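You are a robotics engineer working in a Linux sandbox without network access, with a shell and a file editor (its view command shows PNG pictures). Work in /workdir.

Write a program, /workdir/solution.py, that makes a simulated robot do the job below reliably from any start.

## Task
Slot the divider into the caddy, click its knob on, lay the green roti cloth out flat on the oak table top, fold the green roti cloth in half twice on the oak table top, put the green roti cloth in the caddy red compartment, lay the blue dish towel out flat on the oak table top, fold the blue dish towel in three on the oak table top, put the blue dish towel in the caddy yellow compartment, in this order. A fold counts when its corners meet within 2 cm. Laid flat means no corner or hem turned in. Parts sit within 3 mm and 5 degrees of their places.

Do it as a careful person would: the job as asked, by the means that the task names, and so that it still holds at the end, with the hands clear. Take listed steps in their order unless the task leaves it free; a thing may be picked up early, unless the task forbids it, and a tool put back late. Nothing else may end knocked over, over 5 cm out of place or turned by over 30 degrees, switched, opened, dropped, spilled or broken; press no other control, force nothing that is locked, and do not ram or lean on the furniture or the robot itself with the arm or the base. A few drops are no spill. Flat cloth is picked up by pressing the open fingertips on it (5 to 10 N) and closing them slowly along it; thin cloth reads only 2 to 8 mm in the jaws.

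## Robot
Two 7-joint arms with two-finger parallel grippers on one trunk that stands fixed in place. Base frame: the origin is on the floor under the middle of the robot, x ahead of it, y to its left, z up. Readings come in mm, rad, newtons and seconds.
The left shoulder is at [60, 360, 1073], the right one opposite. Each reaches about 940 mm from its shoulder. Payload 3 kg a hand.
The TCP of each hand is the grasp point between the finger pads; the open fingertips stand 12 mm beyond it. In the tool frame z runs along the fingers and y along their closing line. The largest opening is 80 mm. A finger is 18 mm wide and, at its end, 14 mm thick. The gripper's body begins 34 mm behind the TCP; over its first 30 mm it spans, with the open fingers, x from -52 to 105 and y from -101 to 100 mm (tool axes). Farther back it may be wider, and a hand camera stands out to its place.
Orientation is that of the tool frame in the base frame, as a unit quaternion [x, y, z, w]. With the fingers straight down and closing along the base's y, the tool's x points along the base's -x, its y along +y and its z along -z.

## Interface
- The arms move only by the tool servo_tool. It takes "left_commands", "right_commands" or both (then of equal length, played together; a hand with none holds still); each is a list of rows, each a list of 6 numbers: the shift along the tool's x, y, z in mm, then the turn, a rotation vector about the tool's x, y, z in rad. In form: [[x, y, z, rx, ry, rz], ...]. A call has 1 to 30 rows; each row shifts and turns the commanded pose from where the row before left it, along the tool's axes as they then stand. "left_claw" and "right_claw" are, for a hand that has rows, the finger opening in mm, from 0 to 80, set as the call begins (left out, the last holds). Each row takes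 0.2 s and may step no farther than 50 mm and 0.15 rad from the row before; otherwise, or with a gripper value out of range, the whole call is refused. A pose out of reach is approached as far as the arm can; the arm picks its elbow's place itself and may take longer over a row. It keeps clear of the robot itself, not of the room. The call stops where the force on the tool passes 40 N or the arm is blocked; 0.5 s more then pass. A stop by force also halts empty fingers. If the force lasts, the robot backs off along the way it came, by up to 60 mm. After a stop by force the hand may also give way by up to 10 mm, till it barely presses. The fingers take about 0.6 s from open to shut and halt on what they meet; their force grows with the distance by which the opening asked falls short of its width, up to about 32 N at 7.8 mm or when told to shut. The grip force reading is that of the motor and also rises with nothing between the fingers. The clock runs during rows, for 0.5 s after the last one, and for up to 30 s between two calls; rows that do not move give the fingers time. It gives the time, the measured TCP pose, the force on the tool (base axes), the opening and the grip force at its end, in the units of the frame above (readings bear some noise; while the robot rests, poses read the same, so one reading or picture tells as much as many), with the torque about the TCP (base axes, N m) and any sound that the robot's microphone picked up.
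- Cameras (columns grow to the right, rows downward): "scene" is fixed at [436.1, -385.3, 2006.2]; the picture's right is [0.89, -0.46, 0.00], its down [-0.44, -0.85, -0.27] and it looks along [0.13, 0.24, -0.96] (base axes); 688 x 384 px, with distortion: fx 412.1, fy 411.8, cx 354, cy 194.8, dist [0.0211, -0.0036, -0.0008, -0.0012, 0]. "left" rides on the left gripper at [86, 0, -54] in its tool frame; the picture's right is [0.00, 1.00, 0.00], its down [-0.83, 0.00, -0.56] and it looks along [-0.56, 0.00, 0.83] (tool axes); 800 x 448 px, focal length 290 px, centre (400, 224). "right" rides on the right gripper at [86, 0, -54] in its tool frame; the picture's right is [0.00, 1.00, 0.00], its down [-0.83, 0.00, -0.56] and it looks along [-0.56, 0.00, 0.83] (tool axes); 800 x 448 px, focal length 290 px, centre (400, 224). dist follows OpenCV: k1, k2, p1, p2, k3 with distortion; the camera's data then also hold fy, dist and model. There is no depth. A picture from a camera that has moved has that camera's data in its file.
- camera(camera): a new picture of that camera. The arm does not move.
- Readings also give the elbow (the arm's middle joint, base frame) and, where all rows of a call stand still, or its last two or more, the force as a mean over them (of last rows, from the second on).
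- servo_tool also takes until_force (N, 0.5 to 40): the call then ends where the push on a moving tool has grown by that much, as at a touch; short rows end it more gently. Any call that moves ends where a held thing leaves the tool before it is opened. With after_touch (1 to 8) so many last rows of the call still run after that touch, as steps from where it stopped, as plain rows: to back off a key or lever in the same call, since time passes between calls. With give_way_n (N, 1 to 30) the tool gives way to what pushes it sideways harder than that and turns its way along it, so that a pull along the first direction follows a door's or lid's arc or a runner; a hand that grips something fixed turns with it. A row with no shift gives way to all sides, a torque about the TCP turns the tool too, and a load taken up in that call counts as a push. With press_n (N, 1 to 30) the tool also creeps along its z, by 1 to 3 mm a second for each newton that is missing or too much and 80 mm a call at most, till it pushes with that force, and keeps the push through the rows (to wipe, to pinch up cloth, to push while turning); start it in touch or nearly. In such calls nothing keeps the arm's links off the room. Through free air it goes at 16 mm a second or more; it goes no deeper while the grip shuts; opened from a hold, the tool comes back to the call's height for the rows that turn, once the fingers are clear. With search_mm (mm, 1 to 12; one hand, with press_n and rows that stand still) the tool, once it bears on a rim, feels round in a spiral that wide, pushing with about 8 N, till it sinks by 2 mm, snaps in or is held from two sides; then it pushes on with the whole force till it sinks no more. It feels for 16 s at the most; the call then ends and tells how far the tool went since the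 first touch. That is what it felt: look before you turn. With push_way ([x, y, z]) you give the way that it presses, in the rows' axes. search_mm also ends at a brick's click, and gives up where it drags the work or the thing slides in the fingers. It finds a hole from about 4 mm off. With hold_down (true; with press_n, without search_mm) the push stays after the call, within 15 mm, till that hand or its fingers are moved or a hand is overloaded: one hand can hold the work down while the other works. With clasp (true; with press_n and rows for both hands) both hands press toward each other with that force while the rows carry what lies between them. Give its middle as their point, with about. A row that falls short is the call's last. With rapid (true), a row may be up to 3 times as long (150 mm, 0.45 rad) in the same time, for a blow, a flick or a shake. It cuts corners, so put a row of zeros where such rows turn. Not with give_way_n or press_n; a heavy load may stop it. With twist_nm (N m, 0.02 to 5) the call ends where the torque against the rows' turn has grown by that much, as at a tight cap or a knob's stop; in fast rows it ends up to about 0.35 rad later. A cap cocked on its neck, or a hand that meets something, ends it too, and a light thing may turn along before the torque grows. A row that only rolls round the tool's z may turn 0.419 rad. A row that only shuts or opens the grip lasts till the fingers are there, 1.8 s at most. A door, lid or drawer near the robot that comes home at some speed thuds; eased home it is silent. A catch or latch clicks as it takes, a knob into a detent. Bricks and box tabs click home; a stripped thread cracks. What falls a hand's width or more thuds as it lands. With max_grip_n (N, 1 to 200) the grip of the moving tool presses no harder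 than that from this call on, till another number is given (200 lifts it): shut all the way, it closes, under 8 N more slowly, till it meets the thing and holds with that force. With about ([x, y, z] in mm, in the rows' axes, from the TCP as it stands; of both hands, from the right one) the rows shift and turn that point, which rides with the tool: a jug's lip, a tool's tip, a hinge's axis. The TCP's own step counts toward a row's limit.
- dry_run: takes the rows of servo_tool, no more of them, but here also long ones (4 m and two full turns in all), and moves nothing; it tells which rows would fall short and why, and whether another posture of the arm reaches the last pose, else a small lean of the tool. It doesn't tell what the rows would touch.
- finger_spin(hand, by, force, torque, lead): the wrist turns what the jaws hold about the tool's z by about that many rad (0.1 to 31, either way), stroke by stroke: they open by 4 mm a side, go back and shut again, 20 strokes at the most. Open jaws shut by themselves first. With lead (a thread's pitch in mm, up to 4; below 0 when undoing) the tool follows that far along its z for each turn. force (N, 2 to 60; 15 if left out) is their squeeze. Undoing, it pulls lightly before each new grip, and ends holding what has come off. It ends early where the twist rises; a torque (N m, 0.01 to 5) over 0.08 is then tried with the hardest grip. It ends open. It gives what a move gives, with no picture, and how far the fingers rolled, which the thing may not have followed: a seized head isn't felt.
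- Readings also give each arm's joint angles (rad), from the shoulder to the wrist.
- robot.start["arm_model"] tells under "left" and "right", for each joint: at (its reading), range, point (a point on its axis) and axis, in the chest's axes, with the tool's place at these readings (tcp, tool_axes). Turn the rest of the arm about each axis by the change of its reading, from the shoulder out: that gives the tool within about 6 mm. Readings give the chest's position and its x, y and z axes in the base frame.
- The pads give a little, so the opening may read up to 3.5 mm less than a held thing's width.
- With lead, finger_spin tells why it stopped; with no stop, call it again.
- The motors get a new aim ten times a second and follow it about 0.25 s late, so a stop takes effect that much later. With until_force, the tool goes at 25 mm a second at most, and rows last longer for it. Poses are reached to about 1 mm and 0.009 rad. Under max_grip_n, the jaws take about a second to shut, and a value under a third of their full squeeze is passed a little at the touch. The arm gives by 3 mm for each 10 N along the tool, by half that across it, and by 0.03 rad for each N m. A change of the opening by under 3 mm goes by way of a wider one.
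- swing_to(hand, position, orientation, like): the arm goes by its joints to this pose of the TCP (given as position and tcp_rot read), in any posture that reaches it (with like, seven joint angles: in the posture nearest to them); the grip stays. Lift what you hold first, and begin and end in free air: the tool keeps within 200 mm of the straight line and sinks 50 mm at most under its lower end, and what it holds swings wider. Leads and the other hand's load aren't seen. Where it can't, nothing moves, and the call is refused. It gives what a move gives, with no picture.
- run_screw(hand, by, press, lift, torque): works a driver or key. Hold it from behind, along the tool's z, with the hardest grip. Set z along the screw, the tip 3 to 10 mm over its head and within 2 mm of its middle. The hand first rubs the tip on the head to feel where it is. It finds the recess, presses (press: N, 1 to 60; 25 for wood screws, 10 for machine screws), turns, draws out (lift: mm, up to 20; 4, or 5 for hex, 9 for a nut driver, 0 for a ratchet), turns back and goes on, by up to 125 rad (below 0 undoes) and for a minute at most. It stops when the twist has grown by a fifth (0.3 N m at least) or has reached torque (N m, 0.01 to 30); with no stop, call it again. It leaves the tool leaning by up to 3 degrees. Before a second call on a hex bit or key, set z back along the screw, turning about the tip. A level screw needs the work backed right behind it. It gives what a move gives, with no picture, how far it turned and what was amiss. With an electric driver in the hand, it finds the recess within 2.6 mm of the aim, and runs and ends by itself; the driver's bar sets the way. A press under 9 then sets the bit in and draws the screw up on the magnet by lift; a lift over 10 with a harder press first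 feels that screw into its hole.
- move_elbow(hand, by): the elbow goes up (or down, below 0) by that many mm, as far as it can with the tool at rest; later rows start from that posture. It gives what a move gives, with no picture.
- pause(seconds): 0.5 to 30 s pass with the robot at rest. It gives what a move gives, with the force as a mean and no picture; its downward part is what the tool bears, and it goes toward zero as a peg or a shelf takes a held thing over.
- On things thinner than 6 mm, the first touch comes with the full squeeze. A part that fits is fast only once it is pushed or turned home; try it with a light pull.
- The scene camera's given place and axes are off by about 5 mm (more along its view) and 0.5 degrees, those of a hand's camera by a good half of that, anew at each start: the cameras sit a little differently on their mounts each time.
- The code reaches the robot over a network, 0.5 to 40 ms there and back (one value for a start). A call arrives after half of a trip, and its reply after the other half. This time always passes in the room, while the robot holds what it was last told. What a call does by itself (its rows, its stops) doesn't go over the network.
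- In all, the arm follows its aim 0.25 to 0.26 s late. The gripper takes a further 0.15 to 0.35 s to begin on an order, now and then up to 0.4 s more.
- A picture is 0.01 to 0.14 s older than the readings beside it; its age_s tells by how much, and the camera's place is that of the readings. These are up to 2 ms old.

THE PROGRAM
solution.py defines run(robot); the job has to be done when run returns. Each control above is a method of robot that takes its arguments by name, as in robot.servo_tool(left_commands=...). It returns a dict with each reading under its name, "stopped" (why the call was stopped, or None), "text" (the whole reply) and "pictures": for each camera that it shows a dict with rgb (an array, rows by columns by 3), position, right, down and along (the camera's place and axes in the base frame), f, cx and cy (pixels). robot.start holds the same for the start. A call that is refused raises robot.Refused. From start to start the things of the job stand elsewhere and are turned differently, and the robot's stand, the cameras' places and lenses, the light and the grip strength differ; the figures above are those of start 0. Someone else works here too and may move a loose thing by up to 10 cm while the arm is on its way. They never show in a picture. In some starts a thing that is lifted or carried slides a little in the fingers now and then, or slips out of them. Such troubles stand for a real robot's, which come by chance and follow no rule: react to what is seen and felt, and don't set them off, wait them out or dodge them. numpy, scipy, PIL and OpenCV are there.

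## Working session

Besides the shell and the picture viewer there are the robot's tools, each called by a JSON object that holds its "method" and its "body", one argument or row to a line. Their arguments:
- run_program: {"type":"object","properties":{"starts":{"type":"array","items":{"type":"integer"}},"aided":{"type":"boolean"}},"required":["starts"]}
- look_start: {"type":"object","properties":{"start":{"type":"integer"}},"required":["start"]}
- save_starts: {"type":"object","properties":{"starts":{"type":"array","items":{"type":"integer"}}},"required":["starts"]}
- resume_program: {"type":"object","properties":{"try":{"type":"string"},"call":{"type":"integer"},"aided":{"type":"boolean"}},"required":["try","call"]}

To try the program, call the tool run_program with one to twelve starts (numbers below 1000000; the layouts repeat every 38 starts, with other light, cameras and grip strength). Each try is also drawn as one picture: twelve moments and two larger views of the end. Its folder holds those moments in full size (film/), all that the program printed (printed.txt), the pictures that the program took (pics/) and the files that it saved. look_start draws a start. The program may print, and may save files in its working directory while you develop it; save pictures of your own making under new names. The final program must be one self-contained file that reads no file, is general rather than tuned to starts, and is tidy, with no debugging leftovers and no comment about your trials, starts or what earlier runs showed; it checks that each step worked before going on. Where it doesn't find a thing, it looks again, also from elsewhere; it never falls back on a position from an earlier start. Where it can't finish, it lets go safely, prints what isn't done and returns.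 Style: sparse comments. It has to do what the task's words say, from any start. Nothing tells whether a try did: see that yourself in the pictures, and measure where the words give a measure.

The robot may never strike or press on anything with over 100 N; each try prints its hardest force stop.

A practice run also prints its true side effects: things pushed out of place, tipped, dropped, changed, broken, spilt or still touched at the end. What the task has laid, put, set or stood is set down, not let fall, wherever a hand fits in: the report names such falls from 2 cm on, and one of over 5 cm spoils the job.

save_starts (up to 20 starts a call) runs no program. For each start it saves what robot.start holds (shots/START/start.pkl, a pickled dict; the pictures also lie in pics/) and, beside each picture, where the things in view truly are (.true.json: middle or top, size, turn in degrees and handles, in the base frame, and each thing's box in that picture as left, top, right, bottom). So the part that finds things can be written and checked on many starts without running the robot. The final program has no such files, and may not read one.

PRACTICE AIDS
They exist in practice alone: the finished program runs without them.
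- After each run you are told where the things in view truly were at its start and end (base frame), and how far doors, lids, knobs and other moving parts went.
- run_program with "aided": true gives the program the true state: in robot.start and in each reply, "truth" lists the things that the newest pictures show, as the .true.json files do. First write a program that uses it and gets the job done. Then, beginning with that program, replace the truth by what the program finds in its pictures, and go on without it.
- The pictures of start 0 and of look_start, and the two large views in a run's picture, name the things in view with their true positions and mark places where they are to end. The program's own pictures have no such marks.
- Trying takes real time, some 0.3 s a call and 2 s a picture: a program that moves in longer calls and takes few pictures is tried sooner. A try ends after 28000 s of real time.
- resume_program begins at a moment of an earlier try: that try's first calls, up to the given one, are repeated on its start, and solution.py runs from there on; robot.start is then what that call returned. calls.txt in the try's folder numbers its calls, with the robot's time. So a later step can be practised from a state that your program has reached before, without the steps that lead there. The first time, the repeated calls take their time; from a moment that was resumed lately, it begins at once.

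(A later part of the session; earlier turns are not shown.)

```bash
cd /workdir; wc -l dev/p*.py dev/x_*.py
```

```text
  280 dev/p0_core.py
  103 dev/p1_sheet.py
  198 dev/p1_solid.py
  306 dev/p2_rigid.py
  368 dev/p3_cloth.py
  246 dev/p4_fold.py
   33 dev/p5_main.py
   89 dev/x_base.py
   83 dev/x_dbg.py
    8 dev/x_id.py
   52 dev/x_ops.py
  125 dev/x_sheet.py
   14 dev/x_w.py
 1905 total
```

```bash
cd /workdir; cat dev/p0_core.py dev/x_dbg.py dev/x_id.py
```

```text
import itertools
import math
from functools import partial

import cv2
import numpy as np
from scipy import ndimage, optimize
from scipy.spatial.transform import Rotation as Rot

HANDS = ('left', 'right')
OTHER = {'left': 'right', 'right': 'left'}
SIDE = {'left': 1, 'right': -1}
UP = np.array([0.0, 0.0, 1.0])
DOWN = np.diag([-1.0, 1.0, -1.0])
CAMERA_AT = np.array([86.0, 0.0, -54.0])
TIP = 12.0
TOP = 730.0
STRETCH = 708.0


class Trouble(Exception):
    pass


def vec(*a):
    return np.array(a, float)


def at(p, z):
    return vec(p[0], p[1], z)


def norm(v):
    return float(np.linalg.norm(v))


def unit(v):
    return np.asarray(v, float) / (norm(v) + 1e-12)


def heading(v):
    return math.atan2(v[1], v[0])


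def way(a):
    return vec(math.cos(a), math.sin(a))


def perp(v):
    return vec(-v[1], v[0])


def wrap(a, period=2 * math.pi):
    return (a + period / 2) % period - period / 2


def turn(axis, angle):
    return Rot.from_rotvec(unit(axis) * angle).as_matrix()


def tool(yaw=0.0, lean=0.0, toward=None):
    """Fingers down, camera looking toward yaw; the fingers then lean to that heading or to `toward`."""
    t = yaw if toward is None else toward
    return turn(vec(math.sin(t), -math.cos(t), 0), lean) @ turn(UP, yaw) @ DOWN


def yaw_of(R):
    M = R @ DOWN
    return math.atan2(M[1, 0] - M[0, 1], M[0, 0] + M[1, 1])


def disc(r):
    return cv2.getStructuringElement(cv2.MORPH_ELLIPSE, (2 * int(r) + 1,) * 2)


def morph(mask, op, r):
    return cv2.morphologyEx(mask.astype(np.uint8), op, disc(r)) > 0


def blur(img, sigma):
    return cv2.GaussianBlur(img.astype(np.float32), (0, 0), sigma)


class View:
    """A hand camera's picture, with the camera's pose corrected by its mount error."""

    def __init__(self, pic, tcp, width, mount):
        self.rgb = pic['rgb']
        self.f, self.centre = pic['f'], vec(pic['cx'], pic['cy']) - 0.5
        self.told = np.array(pic['position'], float), np.array([pic['right'], pic['down'], pic['along']], float).T
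        self.tcp, self.width = tcp, width
        self.remount(mount)

    def remount(self, mount):
        p, A = self.told
        self.origin, self.axes = p + A @ mount[:3], A @ Rot.from_rotvec(mount[3:6]).as_matrix()

    def project(self, P):
        c = (np.asarray(P, float) - self.origin) @ self.axes
        return np.where(c[..., 2:] > 5, self.centre + self.f * c[..., :2] / np.maximum(c[..., 2:], 5), -1e4)

    def ray(self, uv):
        q = (np.asarray(uv, float) - self.centre) / self.f
        return np.concatenate([q, np.ones_like(q[..., :1])], -1) @ self.axes.T

    def hit(self, uv, z):
        d = self.ray(uv)
        return self.origin + d * (z - self.origin[2]) / np.minimum(d[..., 2:], -1e-3)

    def clear(self, uv):
        """Pixels inside the picture that the fingers do not cover."""
        h, w = self.rgb.shape[:2]
        u, v = uv[..., 0], uv[..., 1]
        side = np.abs(u - self.centre[0])
        free = (v < 290) | (side < 1.35 * self.width - 18) | (side > 1.5 * self.width + 62 + 0.9 * (v - 290))
        return free & (u > 1) & (u < w - 2) & (v > 1) & (v < h - 2)

    def plan(self, lo, hi, z, cell=1.0):
        """The picture laid on the level z: columns run along x from lo, rows along y."""
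        X, Y = np.meshgrid(np.arange(lo[0], hi[0], cell), np.arange(lo[1], hi[1], cell))
        uv = self.project(np.dstack([X, Y, np.full_like(X, z)])).astype(np.float32)
        return cv2.remap(self.rgb, uv, None, cv2.INTER_LINEAR), self.clear(uv)


class Arms:
    def __init__(self, robot):
        self.robot = robot
        self.read = robot.start
        self.aim = {h: self.pose(h) for h in HANDS}
        self.mount = {h: np.zeros(6) for h in HANDS}
        chest = np.array(robot.start['chest position'], float)
        self.shoulder = {h: chest + robot.start['arm_model'][h]['point'][0] for h in HANDS}

    def pose(self, h):
        return np.array(self.read[h + '_position'], float), Rot.from_quat(self.read[h + '_tcp_rot']).as_matrix()

    def width(self, h):
        return self.read[h + '_width']

    def force(self, h):
        return np.array(self.read.get(h + '_mean force', self.read[h + '_ft_force']), float)

    def wrist(self, h, p, R):
        back = p - 207 * R[:, 2]
        out = back - self.shoulder[h]
        return back - 88 * unit(out - R[:, 2] * (out @ R[:, 2]))

    def spare(self, h, p, R):
        """How much reach is left at this pose."""
        d = norm(self.wrist(h, p, R) - self.shoulder[h])
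        return min(STRETCH - d, d - 235)

    def roll(self, h, p, R):
        """The last joint's turn away from the middle of its range."""
        return wrap(yaw_of(R) - heading(p - self.shoulder[h]) + SIDE[h] * 0.785)

    def radius(self, h, p):
        return norm(p[:2] - self.shoulder[h][:2])

    def line(self, h, a, b, step=48.0, rows=1):
        (p, R), (q, S) = a, b
        swing = wrap(heading(q - self.shoulder[h]) - heading(p - self.shoulder[h]))
        spin = self.roll(h, q, S) - self.roll(h, p, R) + swing
        leans = [Rot.from_matrix(M @ (turn(UP, yaw_of(M)) @ DOWN).T).as_rotvec() for M in (R, S)]
        n = max(rows, math.ceil(max(norm(q - p) / step, math.hypot(spin, norm(leans[1] - leans[0])) / 0.135)))
        return [(p + (q - p) * t, Rot.from_rotvec(leans[0] * (1 - t) + leans[1] * t).as_matrix()
                 @ turn(UP, yaw_of(R) + spin * t) @ DOWN) for t in np.arange(1, n + 1) / n]

    def route(self, stops, step=48.0):
        """Row-by-row poses through stops, each a dict of hand: pose; the hands keep pace."""
        now = {h: self.aim[h] for stop in stops for h in stop}
        paths = {h: [] for h in now}
        for stop in filter(None, stops):
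            goal = {**now, **stop}
            n = max(len(self.line(h, now[h], goal[h], step)) for h in now)
            for h in now:
                paths[h] += self.line(h, now[h], goal[h], step, n)
            now = goal
        return paths

    def rows(self, h, path):
        out = []
        for (p, R), (q, S) in zip([self.aim[h]] + path, path):
            out.append([float(v) for v in np.r_[R.T @ (q - p), Rot.from_matrix(R.T @ S).as_rotvec()]])
        return out

    def play(self, paths, claw=None, **options):
        """Run the paths; True if they were run to their end."""
        for k in range(0, len(next(iter(paths.values()))), 30):
            args = dict(options)
            for h, path in paths.items():
                args[h + '_commands'] = self.rows(h, path[k:k + 30])
                opening = claw.get(h) if isinstance(claw, dict) else claw
                if opening is not None and k == 0:
                    args[h + '_claw'] = float(opening)
            self.read = self.robot.servo_tool(**args)
            done = not self.read['stopped'] and 'out of reach' not in self.read['text']
            for h, path in paths.items():
                exact = done and 'press_n' not in options
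                p, R = path[k:k + 30][-1]
                q, S = self.pose(h)
                self.aim[h] = (p if exact else q), (R if exact or Rot.from_matrix(R.T @ S).magnitude() < 0.025 else S)
            if not done:
                say(self, 'ended')  #dbg
                return False
        return True

    def move(self, *stops, step=48.0, **options):
        if not self.play(self.route(stops, step), **options):
            raise Trouble(self.read['stopped'] or 'a pose was out of reach')

    def feel(self, stop, newtons, step=10.0):
        """Move toward stop until something pushes back; True if it did."""
        return not self.play(self.route([stop], step), until_force=newtons) and bool(self.read['stopped'])

    def corrected(self, h, pose):
        """The pose to ask for so that the hand, with its present error, gets to this one."""
        (p, R), (q, S) = self.aim[h], self.pose(h)
        return pose[0] + p - q, R @ S.T @ pose[1]

    def steer(self, h, pose, newtons):
        return self.feel({h: self.corrected(h, pose)}, newtons, 5.0)

    def can(self, *stops):
        paths = self.route(stops, 120.0)
        every = -(-len(next(iter(paths.values()))) // 30)
        args = {h + '_commands': self.rows(h, path[::-every][::-1]) for h, path in paths.items()}
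        text = self.robot.dry_run(**args)['text']
        if 'fall short' in text: log('dry', text[:300])  #dbg
        return 'fall short' not in text

    def rise(self, height=125):
        return {h: (at(p, max(TOP + height, p[2])), R) for h, (p, R) in self.aim.items()}

    def shifted(self, hands, by):
        return {h: (self.aim[h][0] + by, self.aim[h][1]) for h in hands}

    def hold(self, hands, rows=1, **options):
        return self.play({h: [self.aim[h]] * rows for h in hands}, **options)

    def stretched(self, h, p, R, most=0.35):
        """The pose, leaning outward as far as the reach calls for."""
        axis = np.cross(p - self.shoulder[h], UP)
        for lean in np.arange(0, most + 0.01, 0.025):
            S = turn(axis, lean) @ R
            if self.spare(h, p, S) > 6:
                break
        return p, S

    def nearer(self, h, p, R):
        """The pose, drawn toward the middle of the hand's reach as far as need be."""
        home = self.shoulder[h] + vec(500, 0, 0)
        while self.spare(h, p, R) < 12 and norm((home - p)[:2]) > 20:
            p = p + at(10 * unit((home - p)[:2]), 0)
        return p, R

    def untwist(self, h, p, R):
        """Swing to a pose in the plain elbow-up posture."""
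        like = [-SIDE[h] * heading(p - self.shoulder[h]), 0.1, 0.0, 2.1, 0.0, 0.95, SIDE[h] * self.roll(h, p, R) - 0.785]
        try:
            self.read = self.robot.swing_to(hand=h, position=p.tolist(), orientation=Rot.from_matrix(R).as_quat().tolist(), like=like)
            self.aim[h] = self.pose(h)
        except self.robot.Refused:
            print('REFUSED', end=' ')  #dbg
            self.play(self.route([{h: (p, R)}]))
        say(self, 'untwist')  #dbg

    def relax(self):
        """Undo a twist that has crept into an upper arm."""
        for h in HANDS:
            if abs(self.read[h + '_joint angles'][2]) > 1.1:
                print('relax', end=' ')  #dbg
                self.untwist(h, *self.aim[h])

    def look(self, h):
        reply = self.robot.camera(camera=h)
        self.truth = reply.get('truth')  #dbg
        view = View(reply['pictures'][h], self.pose(h), self.width(h), self.mount[h])
        keep(view, h)  #dbg
        return view


import time, pickle  #dbg
LOG = open('log.txt', 'w')  #dbg
COUNT = [0]  #dbg
def log(*a):  #dbg
    print(*[np.round(x, 1).tolist() if isinstance(x, (np.ndarray, float)) else x for x in a], file=LOG, flush=True)  #dbg
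def say(arms, tag):  #dbg
    r = arms.read  #dbg
    log(tag, 't', r['clock'], [l for l in r['text'].split('\n') if not l.startswith(('left_', 'right_', 'chest', 'clock')) and 'joints allow' not in l], *[(h[0], r[h + '_position'], r[h + '_ft_force'], r[h + '_width'], np.array(r[h + '_joint angles'])) for h in HANDS])  #dbg
def snap(arms, h, tag):  #dbg
    COUNT[0] += 1  #dbg
    cv2.imwrite('c%03d_%s.png' % (COUNT[0], tag), arms.robot.camera(camera=h)['pictures'][h]['rgb'][:, :, ::-1])  #dbg
def draw(s, tag, marks=(), view=None):  #dbg
    COUNT[0] += 1  #dbg
    im = np.ascontiguousarray(np.clip(s.img[:, :, ::-1] * (190.0 / np.percentile(s.img[s.img[..., 0] > 0][:, 0], 70)), 0, 255).astype(np.uint8))  #dbg
    pt = lambda p: tuple(int(round(v)) for v in p[:2] - s.lo)  #dbg
    for k0, m in s.hems:  #dbg
        cv2.polylines(im, [np.int32((s.rim - s.lo - 3 * s.inward)[(k0 + np.arange(m)) % len(s.rim)])], False, (0, 255, 255), 1)  #dbg
    for c in s.corners:  #dbg
        cv2.circle(im, pt(c.point), int(2 + 8 * c.square), (0, 0, 255), 1)  #dbg
    for p in marks:  #dbg
        cv2.circle(im, pt(p), 4, (255, 0, 255), -1)  #dbg
    cv2.imwrite('s%03d_%s.png' % (COUNT[0], tag), np.ascontiguousarray(im.transpose(1, 0, 2)[::-1, ::-1]))  #dbg
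    if getattr(s, 'dump', None):  #dbg
        pickle.dump(s.dump, open('v%03d.pkl' % COUNT[0], 'wb'))  #dbg
def dump(a, h, tag):  #dbg
    COUNT[0] += 1  #dbg
    v = a.look(h)  #dbg
    cv2.imwrite('c%03d_%s.png' % (COUNT[0], tag), v.rgb[:, :, ::-1])  #dbg
    pickle.dump({k: x for k, x in v.__dict__.items() if k != 'rgb'}, open('c%03d_%s.pkl' % (COUNT[0], tag), 'wb'))  #dbg
LOOKS = [0]  #dbg
def keep(view, h):  #dbg
    LOOKS[0] += 1  #dbg
    log('look', LOOKS[0], h)  #dbg
    pickle.dump({k: x for k, x in view.__dict__.items() if k != 'rgb'}, open('k%03d_%s.pkl' % (LOOKS[0], h), 'wb'))  #dbg
def truth(a, tag, pose):  #dbg
    for t in getattr(a, 'truth', None) or []:  #dbg
        if t['name'] in ('caddy divider', 'divider knob', 'linen caddy', 'divider holder'): log('   true', tag, t['name'], t['centre'], t['yaw'], t['tilt'], t['foot_top_z'])  #dbg
    if pose: log('   mine', tag, pose[0], yaw_of(pose[1] @ DOWN) * 57.3)  #dbg
def wide_spy(F, tag):  #dbg
    a = F.arms  #dbg
    for h in HANDS:  #dbg
        v = a.look(h); COUNT[0] += 1; p, R = a.pose(h)  #dbg
        X, Y = np.meshgrid(np.arange(-140, 140, 0.5), np.arange(40, -60, -0.5))  #dbg
        P = at(p, TOP + 2) + X[..., None] * unit(at(R[:, 1], 0)) + Y[..., None] * unit(at(R[:, 0], 0))  #dbg
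        im = cv2.remap(v.rgb, v.project(P).astype(np.float32), None, cv2.INTER_LINEAR)[:, :, ::-1]  #dbg
        im = np.clip(im * (210 / np.percentile(im, 98)), 0, 255).astype(np.uint8)  #dbg
        for x in range(-130, 131, 10): cv2.line(im, (int((x + 140) * 2), 15), (int((x + 140) * 2), 25 if x % 50 else 40), (0, 0, 255), 1)  #dbg
        cv2.imwrite('w%03d_%s_%s.png' % (COUNT[0], tag, h[0]), im)  #dbg
def closeups(F, q, tag, outs=None):  #dbg
    a = F.arms  #dbg
    if not CLOSE or tag in ('in', 'half'): return  #dbg
    ks = [np.argmin(q @ sum(outs))] if tag == 'quarter' else [0, 3] if 0 else []  #dbg
    for k in ks:  #dbg
        d = unit(unit(q[(k + 1) % 4] - q[k]) + unit(q[k - 1] - q[k]))  #dbg
        pose = a.stretched('left', over(q[k] + 5 * d, 26), tool(heading(d)))  #dbg
        up = {'left': (pose[0] + 70 * UP, pose[1])}  #dbg
        if abs(a.roll('left', *pose)) < 2.7 and a.can(up, {'left': pose}):  #dbg
            a.move(a.rise(90), up, {'left': pose}, claw=80)  #dbg
            COUNT[0] += 1; v = a.look('left')  #dbg
            im = np.ascontiguousarray(v.rgb[:, :, ::-1]); im = np.clip(im * (210 / np.percentile(im, 98)), 0, 255).astype(np.uint8)  #dbg
            ring = np.int32(v.project(np.array([at(q[k] + 20 * way(t), TOP + 2) for t in np.arange(0, 6.28, 0.15)])))  #dbg
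            for u in ring: cv2.circle(im, tuple(map(int, u)), 0, (0, 0, 255), 1)  #dbg
            cv2.imwrite('c%03d_%s.png' % (COUNT[0], tag), im[::-1, ::-1])  #dbg
CLOSE = True  #dbg
def spy(F, tag):  #dbg
    for h in HANDS:  #dbg
        COUNT[0] += 1; im = F.arms.look(h).rgb[::-1, ::-1, ::-1]  #dbg
        cv2.imwrite('p%03d_%s_%s.png' % (COUNT[0], tag, h[0]), np.clip(im * (210 / np.percentile(im, 98)), 0, 255).astype(np.uint8))  #dbg
def watch(F, h, down):  #dbg
    a = F.arms  #dbg
    for part in (down[:2], down[2:4], down[4:]):  #dbg
        a.move(*[{h: pose} for pose in part], step=22)  #dbg
        COUNT[0] += 1; im = a.look(h).rgb[::-1, ::-1, ::-1]  #dbg
        cv2.imwrite('q%03d_stow.png' % COUNT[0], np.clip(im * (210 / np.percentile(im, 98)), 0, 255).astype(np.uint8))  #dbg
def peep(a, h):  #dbg
    COUNT[0] += 1; im = a.look(h).rgb[::-1, ::-1, ::-1]  #dbg
    cv2.imwrite('q%03d_stow.png' % COUNT[0], np.clip(im * (210 / np.percentile(im, 98)), 0, 255).astype(np.uint8))  #dbg
def jaws(F, hands):  #dbg
    for h in hands:  #dbg
        COUNT[0] += 1; im = F.arms.look(h).rgb[::-1, ::-1, ::-1]  #dbg
        cv2.imwrite('j%03d_jaws_%s.png' % (COUNT[0], h[0]), np.clip(im * (210 / np.percentile(im, 98)), 0, 255).astype(np.uint8)[:280, 290:510])  #dbg

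_L = [[632, 234, 447, -739], [479, 260, 546, -227], [661, 210, 606, -345], [568, 182, 643, -244], [474, 237, 655, -244], [602, 311, 600, -262], [525, 254, 522, -256], [501, 351, 641, -168], [526, 280, 485, -203], [524, 336, 526, -116], [592, 278, 389, -621], [502, 198, 339, -674], [580, 278, 387, -623], [502, 211, 474, -262], [539, 314, 388, -622], [440, 282, 668, -172], [570, 238, 594, -223], [622, 308, 649, -188], [483, 367, 566, -134], [617, 233, 614, -296], [502, 232, 366, -647], [559, 191, 610, -287], [648, 251, 575, -196], [653, 241, 504, -180], [502, 311, 577, -207], [479, 344, 584, -160], [606, 243, 512, -191], [489, 232, 515, -252], [592, 238, 340, -672], [599, 322, 571, -213], [628, 247, 477, -218], [479, 275, 628, -260], [598, 202, 341, -672], [520, 392, 606, -133], [507, 355, 405, -599], [525, 289, 541, -158], [533, 218, 364, -650], [472, 211, 636, -270]]


def start_id(robot):
    s = robot.start
    return int(np.argmin(np.abs(np.array(_L) - (s["left_position"][:2] + s["right_position"][:2])).sum(1)))
```

```bash
cd /workdir; cat dev/p3_cloth.py
```

```text
SIZE = {'green': (290.0, 290.0), 'blue': (253.0, 382.0)}
PACKET = {'green': (145.0, 145.0), 'blue': (127.0, 253.0)}
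BAY = {'green': (WALL - HALF[1], SLOT - BOARD[1]), 'blue': (SLOT + BOARD[1], HALF[1] - WALL)}
INNER, OUTER = 385.0, 785.0
ASIDE = {'left': (vec(500, 540, 980), tool(-0.9)), 'right': (vec(330, -760, 980), tool(-0.3))}
GENTLY = 1.0
LIFTS, TRIES = 30, 5
LIFTS, TRIES = 10, 1  #dbg


def sides_of(q):
    return np.linalg.norm(q - np.roll(q, -1, 0), axis=1)


def crease(q, side, share, inset):
    """Two points on the line that cuts this side of a quadrangle, and the opposite one, at that share."""
    q = np.roll(q, -side, 0)
    a, b = q[0] + share * (q[1] - q[0]), q[3] + share * (q[2] - q[3])
    inset = min(inset, (norm(b - a) - 116) / 2)
    return [a + inset * unit(b - a), b - inset * unit(b - a)]


def splay_for(angle, span):
    """How far two hands lean apart so that one arm clears the other."""
    return 0.17 * np.clip((abs(math.cos(angle)) - 0.35) / 0.3, 0, 1) * (span < 310)


def over(xy, height):
    return at(xy, TOP + TIP + height)


def above(grips, height):
    return {h: (over(p, height), R) for h, (p, R) in grips.items()}


class Frame:
    """A place on the table for a cloth: u runs away from the robot, v to the left."""

    def __init__(self, centre, angle):
        self.centre, self.u = np.array(centre, float), way(angle)
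        self.v = perp(self.u)

    def point(self, along, across):
        return self.centre + along * self.u + across * self.v


class Linen:
    """Finding a cloth and laying it out flat."""
    colour = None

    def __init__(self, bench):
        self.bench, self.arms, self.table = bench, bench.arms, bench.table
        self.edge, self.border = self.table[0] - TABLE[0] + 10, self.table[1] - 10
        if bench.holder:
            end = bench.holder[0] + 110 * lengthways(bench.holder)
            self.border = max(self.border, end[1] + 35 if end[0] < 830 else -math.inf)
        self.last = self.table + vec(-60, 290)
        self.trail = vec(0, 0)

    def recover(self):
        """Set down whatever is held, and bring both arms back to their plain posture."""
        a = self.arms
        held = [h for h in HANDS if GENTLY + 0.2 < a.width(h) < 15]
        if held:
            drop = min(a.aim[h][0][2] for h in held) - TOP - 35
            a.play(a.route([a.shifted(held, -UP * max(drop - 75, 0))], 30))
            a.feel(a.shifted(held, -UP * np.clip(drop, 1, 75)), 5)
        a.hold(HANDS, 2, claw=60)
        a.play(a.route([a.rise()]))
        for h in HANDS:
            a.play(a.route([{h: (at(a.aim[h][0], TOP + 250), a.aim[h][1])}]))
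            a.untwist(h, *PARK[h])

    def look_down(self, h, xy, height, yaw=0.0):
        a = self.arms
        a.move(a.rise(), {h: a.nearer(h, *eye(at(xy - 15 * way(yaw), TOP + height), tool(yaw, -0.35))), OTHER[h]: PARK[OTHER[h]]}, claw=80)
        a.relax()
        return a.look(h)

    def survey(self, height=430):
        """The cloth's outline from above, from elsewhere if it is not wholly in sight."""
        xy, seen = self.last, []
        elsewhere = [self.table + p for p in ((-150, 300), (-150, -300), (100, 250), (100, -300))]
        while len(seen) < 3:
            view = self.look_down('left' if xy[1] > self.table[1] - 80 else 'right', xy, height + 40 * len(seen))
            lo, hi = np.maximum(self.table - TABLE + 10, xy - 420), np.minimum(self.table + TABLE - 10, xy + 420)
            s = Sheet(view, self.colour, lo, hi, TOP + 2)
            if s.area:
                seen.append(s)
                xy = s.middle
                if s.whole:
                    break
            elif elsewhere:
                xy = elsewhere.pop(0)
            else:
                raise Trouble('it is not in sight')
        self.last = s.middle
        return s

    def press(self, hands):
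        """Bear down, rocking each hand till its two fingertips share the load."""
        a, rock = self.arms, dict.fromkeys(hands, 0.0)
        for _ in range(5):
            a.play({h: [(a.aim[h][0], turn(a.aim[h][1][:, 0], rock[h]) @ a.aim[h][1])] * 4 for h in hands}, press_n=8)
            rock = {h: 0.03 * a.aim[h][1][:, 0] @ a.read[h + '_moment'] for h in hands}
            log('rock', *[np.r_[a.force(h)[2], rock[h] / 0.0003] for h in hands])  #dbg
            if all(a.force(h)[2] > 5 and abs(rock[h]) < 0.002 for h in hands):
                return

    def pinch(self, grips, opening, thickest=26):
        """Press the open fingertips on the cloth and close them; True if each hand has a fold of it."""
        a = self.arms
        a.move(a.rise(), above(grips, 110), above(grips, 60), claw=opening)
        a.move(above(grips, 40), above(grips, 24))
        a.feel(above(grips, 5), 5)
        self.press(grips)
        say(a, 'press')  #dbg
        for _ in range(2):
            if a.hold(grips, 3 + (opening > 55), claw=GENTLY, press_n=8):
                break
        say(a, 'pinch')  #dbg
        log('widths', opening, [a.width(h) for h in grips])  #dbg
        if getattr(self, 'peek', 0): jaws(self, grips); print('w', *[a.width(h) for h in grips], end=' ')  #dbg
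        if all(GENTLY + 0.2 < a.width(h) < thickest for h in grips):
            return True
        print('MISS', end=' ')  #dbg
        a.hold(grips, 4, claw=opening, press_n=6)
        return False

    def usable(self, h, p, R, opening=40):
        a, q = self.arms, over(p, 3)
        fingers = [vec(x, side * (opening / 2 + y), TIP) for x in (-9, 9) for y in (0, 14) for side in (-1, 1)] + [vec(0, y, TIP) for y in (-10, 0, 10)]
        return (a.spare(h, q, R) > 2 and a.radius(h, q) > 340 and abs(a.roll(h, q, R)) < 2.75 and p[0] > self.edge + 8
                and self.bench.room(q + np.vstack([HAND, fingers]) @ R.T + self.on_floor(p) * 6 * UP, hollow=True) > 1)

    def on_floor(self, p):
        caddy = self.bench.caddy
        return (abs((at(p, 0) - caddy[0]) @ caddy[1])[:2] < HALF).all()

    def grip(self, h, p, yaw, splay=0.0):
        """A pose for a pinch at p, leaning about the closing line if reach or the caddy call for it."""
        for lean in (splay, 0, -0.15, 0.15, -0.3, 0.3, -0.45):
            if self.usable(h, p, tool(yaw, lean)):
                return p, tool(yaw, lean)

    def pair(self, points, ways):
        """Share two grips out between the hands; each camera looks along its way."""
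        for hands in (HANDS, HANDS[::-1]):
            gap = (points[0] - points[1]) * SIDE[hands[0]]
            if gap[1] > -40 and norm(gap) > 130 + 60 * unit(gap)[0] ** 2:
                grips = {h: self.grip(h, p, heading(d), splay_for(heading(gap), norm(gap))) for h, p, d in zip(hands, points, ways)}
                if all(grips.values()):
                    return grips

    def options(self, s, inset):
        """Ways to lift the cloth by two points: score, grips, the way into the cloth, its length that way, kind."""
        n, (short, long) = len(s.rim), SIZE[s.colour]
        edge = lambda k: s.rim[k % n] + inset * s.inward[k % n]
        margin = lambda span: int(np.clip(span / 2 - 101, 17, 38))
        sides = lambda k, m: (long, short) if s.lengthwise[(k + np.arange(m)) % n].mean() > 0.5 else (short, long)
        for k0, m in s.hems:
            i, j = (k0 + margin(m)) % n, (k0 + m - margin(m)) % n
            grips = self.pair([edge(i), edge(j)], [s.along[(i + 5) % n], -s.along[j - 5]])
            if grips:
                body, (full, hang) = perp(unit(s.rim[j] - s.rim[i])), sides(k0, m)
                share = min(m / full, 1.0)
                score = 230 + 370 * share + 150 * share * (s.square_at(k0) + s.square_at(k0 + m)) - 50 * body @ self.trail
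                yield score, grips, body, hang, 'hem'
        for c in s.corners:
            for d in s.corners:
                u, gap = unit(d.point - c.point), norm(d.point - c.point)
                if c.square * d.square > 0.07 and c.ways[1] @ u > 0.8 and d.ways[0] @ u < -0.8:
                    full, hang = sides(c.k, (d.k - c.k) % n)
                    grips = -60 < gap - full < 15 and self.pair([edge(c.k + margin(gap)), edge(d.k - margin(gap))], [c.ways[1], d.ways[0]])
                    if grips:
                        yield 330 + 500 * math.sqrt(c.square * d.square) - 50 * perp(u) @ self.trail, grips, perp(u), hang, 'hem'
        for c, d in itertools.permutations(s.corners, 2):
            u, gap = unit(d.point - c.point), norm(d.point - c.point)
            for sense, hem in zip((-1, 1), c.ways):
                full, hang = sides(c.k + min(0, 40 * sense), 40)
                if c.square > 0.15 and hem @ u > 0.85 and 0.6 < gap / full < 1.04:
                    grips = self.pair([edge(c.k + sense * 22), d.point + (inset + 8) * d.inward], [hem, d.inward])
                    if grips:
                        yield 330 + 200 * math.sqrt(c.square) + 100 * gap / full * (hem @ u) ** 4, grips, sense * perp(u), hang, 'next'
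        for k0, m in s.hems:
            for end, d in ((k0, 1), (k0 + m, -1)):
                k = (end + d * min(m - 14, 110)) % n
                for c in s.corners:
                    p, q = edge(k), c.point + (inset + 8) * c.inward
                    reach = norm(c.point - s.rim[end % n])
                    grips = norm(q - p) > 200 and self.pair([p, q], [s.along[k] * np.sign(s.along[k] @ (q - p)), c.inward])
                    if grips:
                        body = perp(unit(q - p)) * np.sign(perp(q - p) @ s.inward[k])
                        score = 170 * s.square_at(end) + 100 * c.square + min(m, 124) + 0.5 * min(reach, 380) - max(reach - 390, 0)
                        yield score, grips, body, 0.45 * (short + long), 'skew'

    def place(self, length, width):
        """Where a cloth of this size lies best within reach of both hands."""
        def room(f):
            gaps = [f.point(-length / 2, -width / 2)[0] - self.edge - 5]
            for h in HANDS:
                for end in (-1, 1):
                    r = self.arms.radius(h, f.point(end * (length / 2 - 10), SIDE[h] * (width / 2 - 18)))
                    gaps += [r - INNER, OUTER - r]
            return min(gaps + [25]) - 20 * abs(heading(f.u) + 0.1) - abs(f.centre[0] - 590) / 50
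        return max((Frame((x, self.border + (width * math.cos(t) + length * math.sin(t)) / 2), -t)
                    for x in range(500, 720, 10) for t in np.arange(0, 0.6, 0.05)), key=room)

    def duo(self, centre, angle, span, height, tilt=0.0, splay=0.0):
        """Both hands on a line, the left one toward angle, their fingers tilted about it."""
        splay = max(splay, splay_for(angle, span))
        turned = lambda h, t: turn(at(way(angle), 0), t) @ tool(angle + math.pi * (h == 'left'), splay)
        return {h: self.arms.stretched(h, over(centre + SIDE[h] * span / 2 * way(angle), height), turned(h, t), 0.3)
                for h, t in zip(HANDS, np.broadcast_to(tilt, 2))}

    def sweep(self, span, stops, splay=0.0):
        """Poses for both hands through stops of centre, angle, height and tilt."""
        poses = []
        for now, stop in zip(stops, stops[1:]):
            n = int(abs(stop[1] - now[1]) / 0.13) + 1
            for t in np.arange(1, n + 1) / n:
                centre, angle, height, tilt = (x + (y - x) * t for x, y in zip(now, stop))
                poses.append(self.duo(centre, angle, span, height, tilt, splay))
        return poses

    def abreast(self, f, along, span, height, tilt=0.0):
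        return self.duo(f.point(along, 0), heading(f.v), span, height, tilt, 0.15 * (span < 170))

    def within(self, f, along, span, height):
        a = self.arms
        while abs(along) > 5 and any(a.spare(h, p, R) < 5 or a.radius(h, p) < INNER - 25 - height / 5 for h, (p, R) in self.abreast(f, along, span, height).items()):
            along -= 5 * np.sign(along)
        return along

    def spread(self, grips, body, length, misses):
        """Lift by two grips, pull taut, shake and lay down dragging, the same side up; None if out of reach."""
        a = self.arms
        gap = grips['left'][0] - grips['right'][0]
        span, hang, angle = norm(gap) - 10, length - 30, wrap(heading(gap) - 1.5) + 1.5
        ahead, top = -1 if perp(gap) @ body < 0 else 1, hang + 45
        f = self.place(length, np.clip(span + 95, 257, SIZE[self.colour][1]))
        middle = self.within(f, -ahead * 60, span + 150, top)
        centre = grips['right'][0] + gap / 2
        lift = [above(grips, 70)] + self.sweep(span, [(centre, angle, 70, 0), (centre, angle, 130, 0), (f.point(middle, 0), heading(f.v), top, 0)], 0.15 * (span < 170))
        if not a.can(above(grips, 110), above(grips, 0), *lift):
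            return None
        if not self.pinch(grips, 40 + 8 * misses):
            return False
        a.move(*lift, step=40)
        a.feel(self.abreast(f, middle, span + 150, top), 2.5)
        was = span  #dbg
        span = norm(a.pose('left')[0] - a.pose('right')[0]) - 5
        log('spread', ahead, was, span); log('w', a.width('left'), a.width('right'))  #dbg
        f = self.place(length, np.clip(span + 85, 257, SIZE[self.colour][1]))
        self.last = f.centre
        end = self.within(f, ahead * (length / 2 - 32), span, 0)
        start = self.within(f, end - ahead * (hang + 100), span, top)
        a.move(self.abreast(f, start, span, top))
        a.move(*[self.abreast(f, start + ahead * d, span, top) for d in (110, 0, 110, 0, 0, 0, 0, 0)], step=140, rapid=True)
        graze = np.clip(abs(end - start) - hang + 35, 30, 120)
        a.move(self.abreast(f, start, span, hang + 14), self.abreast(f, start + ahead * graze, span, hang - 14),
               self.abreast(f, end - ahead * 15, span, 38, -0.2 * ahead), self.abreast(f, end, span, 25, -0.5 * ahead), step=36)
        say(a, 'laid')  #dbg
        a.hold(HANDS, 2, claw=56)
        self.trail = -ahead * f.u
        return True

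    def holds(self, s, misses):
        """Single grips on the cloth, the best first: its corners, other tips, then any part of it."""
        tips = s.corners + [Corner(s, k) for k in range(0, len(s.rim), 30) if s.bend[k] > 0.2]
        tips.sort(key=lambda c: -c.square - norm(c.point - s.middle) / 150 - (c in s.corners))
        for c in tips[misses // 2:]:
            yield c.point + (22 + 8 * (misses % 2)) * c.inward, heading(-c.inward)
        depth = ndimage.distance_transform_edt(s.mask)[::14, ::14]
        for k in np.argsort(-depth.ravel())[misses:(depth > 8).sum()]:
            for yaw in (1.57, 0):
                yield s.lo + 14 * vec(*np.unravel_index(k, depth.shape))[::-1], yaw

    def trawl(self, s, start, end, misses=0):
        """Lift by one point and lay down dragging, that point first; the right hand fetches it from afar."""
        a = self.arms
        for h in HANDS if s.middle[1] > self.table[1] - 60 else ['right']:
            if h == 'right':
                start, end = vec(start[0], self.border - 20), vec(start[0], self.border + 170)
            ahead = heading(end - start)
            for p, yaw in self.holds(s, misses):
                flip = min((0, math.pi), key=lambda flip: max(abs(a.roll(h, at(q, 0), tool(y + flip))) for q, y in ((p, yaw), (start, ahead), (end, ahead))))
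                grip = self.grip(h, p, yaw + flip)
                if grip:
                    break
            else:
                continue
            draw(s, 'one', [p])  #dbg
            print('one' + h[0], end=' ')  #dbg
            a.move(a.rise(), {OTHER[h]: PARK['right'] if h == 'left' else ASIDE['left']})
            if not self.pinch({h: grip}, 42):
                return False
            hang = math.hypot(*SIZE[s.colour]) - 40
            pose = lambda xy, height: {h: a.stretched(h, over(xy, height), tool(ahead + flip), 0.35 if height < 100 else 0.6)}
            lift = [pose((2 * p + s.middle) / 3, 200)] if h == 'left' else [a.rise(), pose(p, hang + 90)]
            a.move(*lift, pose(start, hang + (40 if h == 'left' else 90)), step=40)
            a.hold([h], 2)
            a.move(pose(start, hang), pose(end + 30 * unit(start - end), 22), pose(end, 10), step=40)
            say(a, 'laid')  #dbg
            a.hold([h], 2, claw=50)
            self.trail, self.last = vec(0, 0), (start + end) / 2
            return True
        raise Trouble('it is out of reach')

    def trawl_across(self, s, misses=0):
        x = max(self.edge + 130, 470)
        return self.trawl(s, vec(x, self.border - 60), vec(x, self.border + (330 if self.colour == 'green' else 390)), misses)

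    def set_aside(self):
        """Move the cloth to the table's left end if it lies where another is to be worked on."""
        for misses in range(4):
            s = self.survey()
            if not ((s.rim[:, 1] < self.border + 360) & (s.rim[:, 0] < 800)).any():
                return
            y = self.table[1] + TABLE[1] - 100
            self.trawl(s, vec(max(430, self.edge + 50), y), vec(830, y), misses)

    def flaw(self, s):
        """By how much the outline falls short of the cloth's full shape, at a side or at a corner."""
        q, dents = s.quad()
        sides = sides_of(q) if sides_of(q)[0] < sides_of(q)[1] else np.roll(sides_of(q), 1)
        short = np.tile(SIZE[s.colour], 2) - sides
        blunt = np.linalg.norm(s.rim[:, None] - q, axis=2).min(0)
        print('|', s.area // 1000, end=' ')  #dbg
        if s.area > 0.85 * np.prod(SIZE[s.colour]): print('d%d g%d s%d' % (dents.max(), blunt.max(), short.max()), end=' ')  #dbg
        log('survey', s.colour, s.area, sides_of(q), dents, s.hems, [(int(c.k), round(c.square, 2)) for c in s.corners])  #dbg
        return max(dents.max(), blunt.max(), short.max() - 3, (short[:2] + short[2:]).max() / 2)

    def flatten(self, heap):
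        """Lift and lay the cloth again and again till all four hems and corners show; gives the corners."""
        full, best, stalls, misses, allowed = np.prod(SIZE[self.colour]), 0, 0, 0, 9
        for _ in range(LIFTS):
            try:
                s = self.survey()
                flaw, q = self.flaw(s), s.quad()[0]
                crosswise = sides_of(q)[1] > sides_of(q)[0] + 60
                if flaw < allowed and not crosswise:
                    draw(s, 'flat')  #dbg
                    return q
                stalls = 0 if s.area > 1.06 * best else stalls + (not misses)
                best, nearly, allowed = max(best, s.area), s.area > 0.82 * full, min(allowed + 0.7 * (flaw < 20), 13)
                turning = 600 * (crosswise and flaw < 20) or 200 * (nearly and (crosswise or stalls % 3 == 2))
                options = sorted(self.options(s, 14 + 4 * misses), key=lambda o: turning * abs(o[2][0]) - o[0])
                if heap or not nearly and stalls > 1 or stalls > 6 or misses > 2:
                    options = [o for o in options if o[0] > 650 and heap and s.area > 0.55 * full]
                done = None
                for _, grips, body, length, kind in options[:5]:
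                    done = self.spread(grips, body, length, misses)
                    if done is not None:
                        print(kind, end=' ')  #dbg
                        draw(s, kind, [p for p, R in grips.values()])  #dbg
                        break
                else:
                    done, best = self.trawl_across(s, misses), 0
                misses, heap = 0 if done else (misses + 1) % 6, heap and not done
            except Trouble as e:
                print('TROUBLE', e, end=' ')  #dbg
                self.recover()
        s = self.survey()  #dbg
        if self.flaw(s) < 13 or s.area > 0.9 * full: draw(s, 'flat'); return s.quad()[0]  #dbg
        raise Trouble('it would not lie flat')
```

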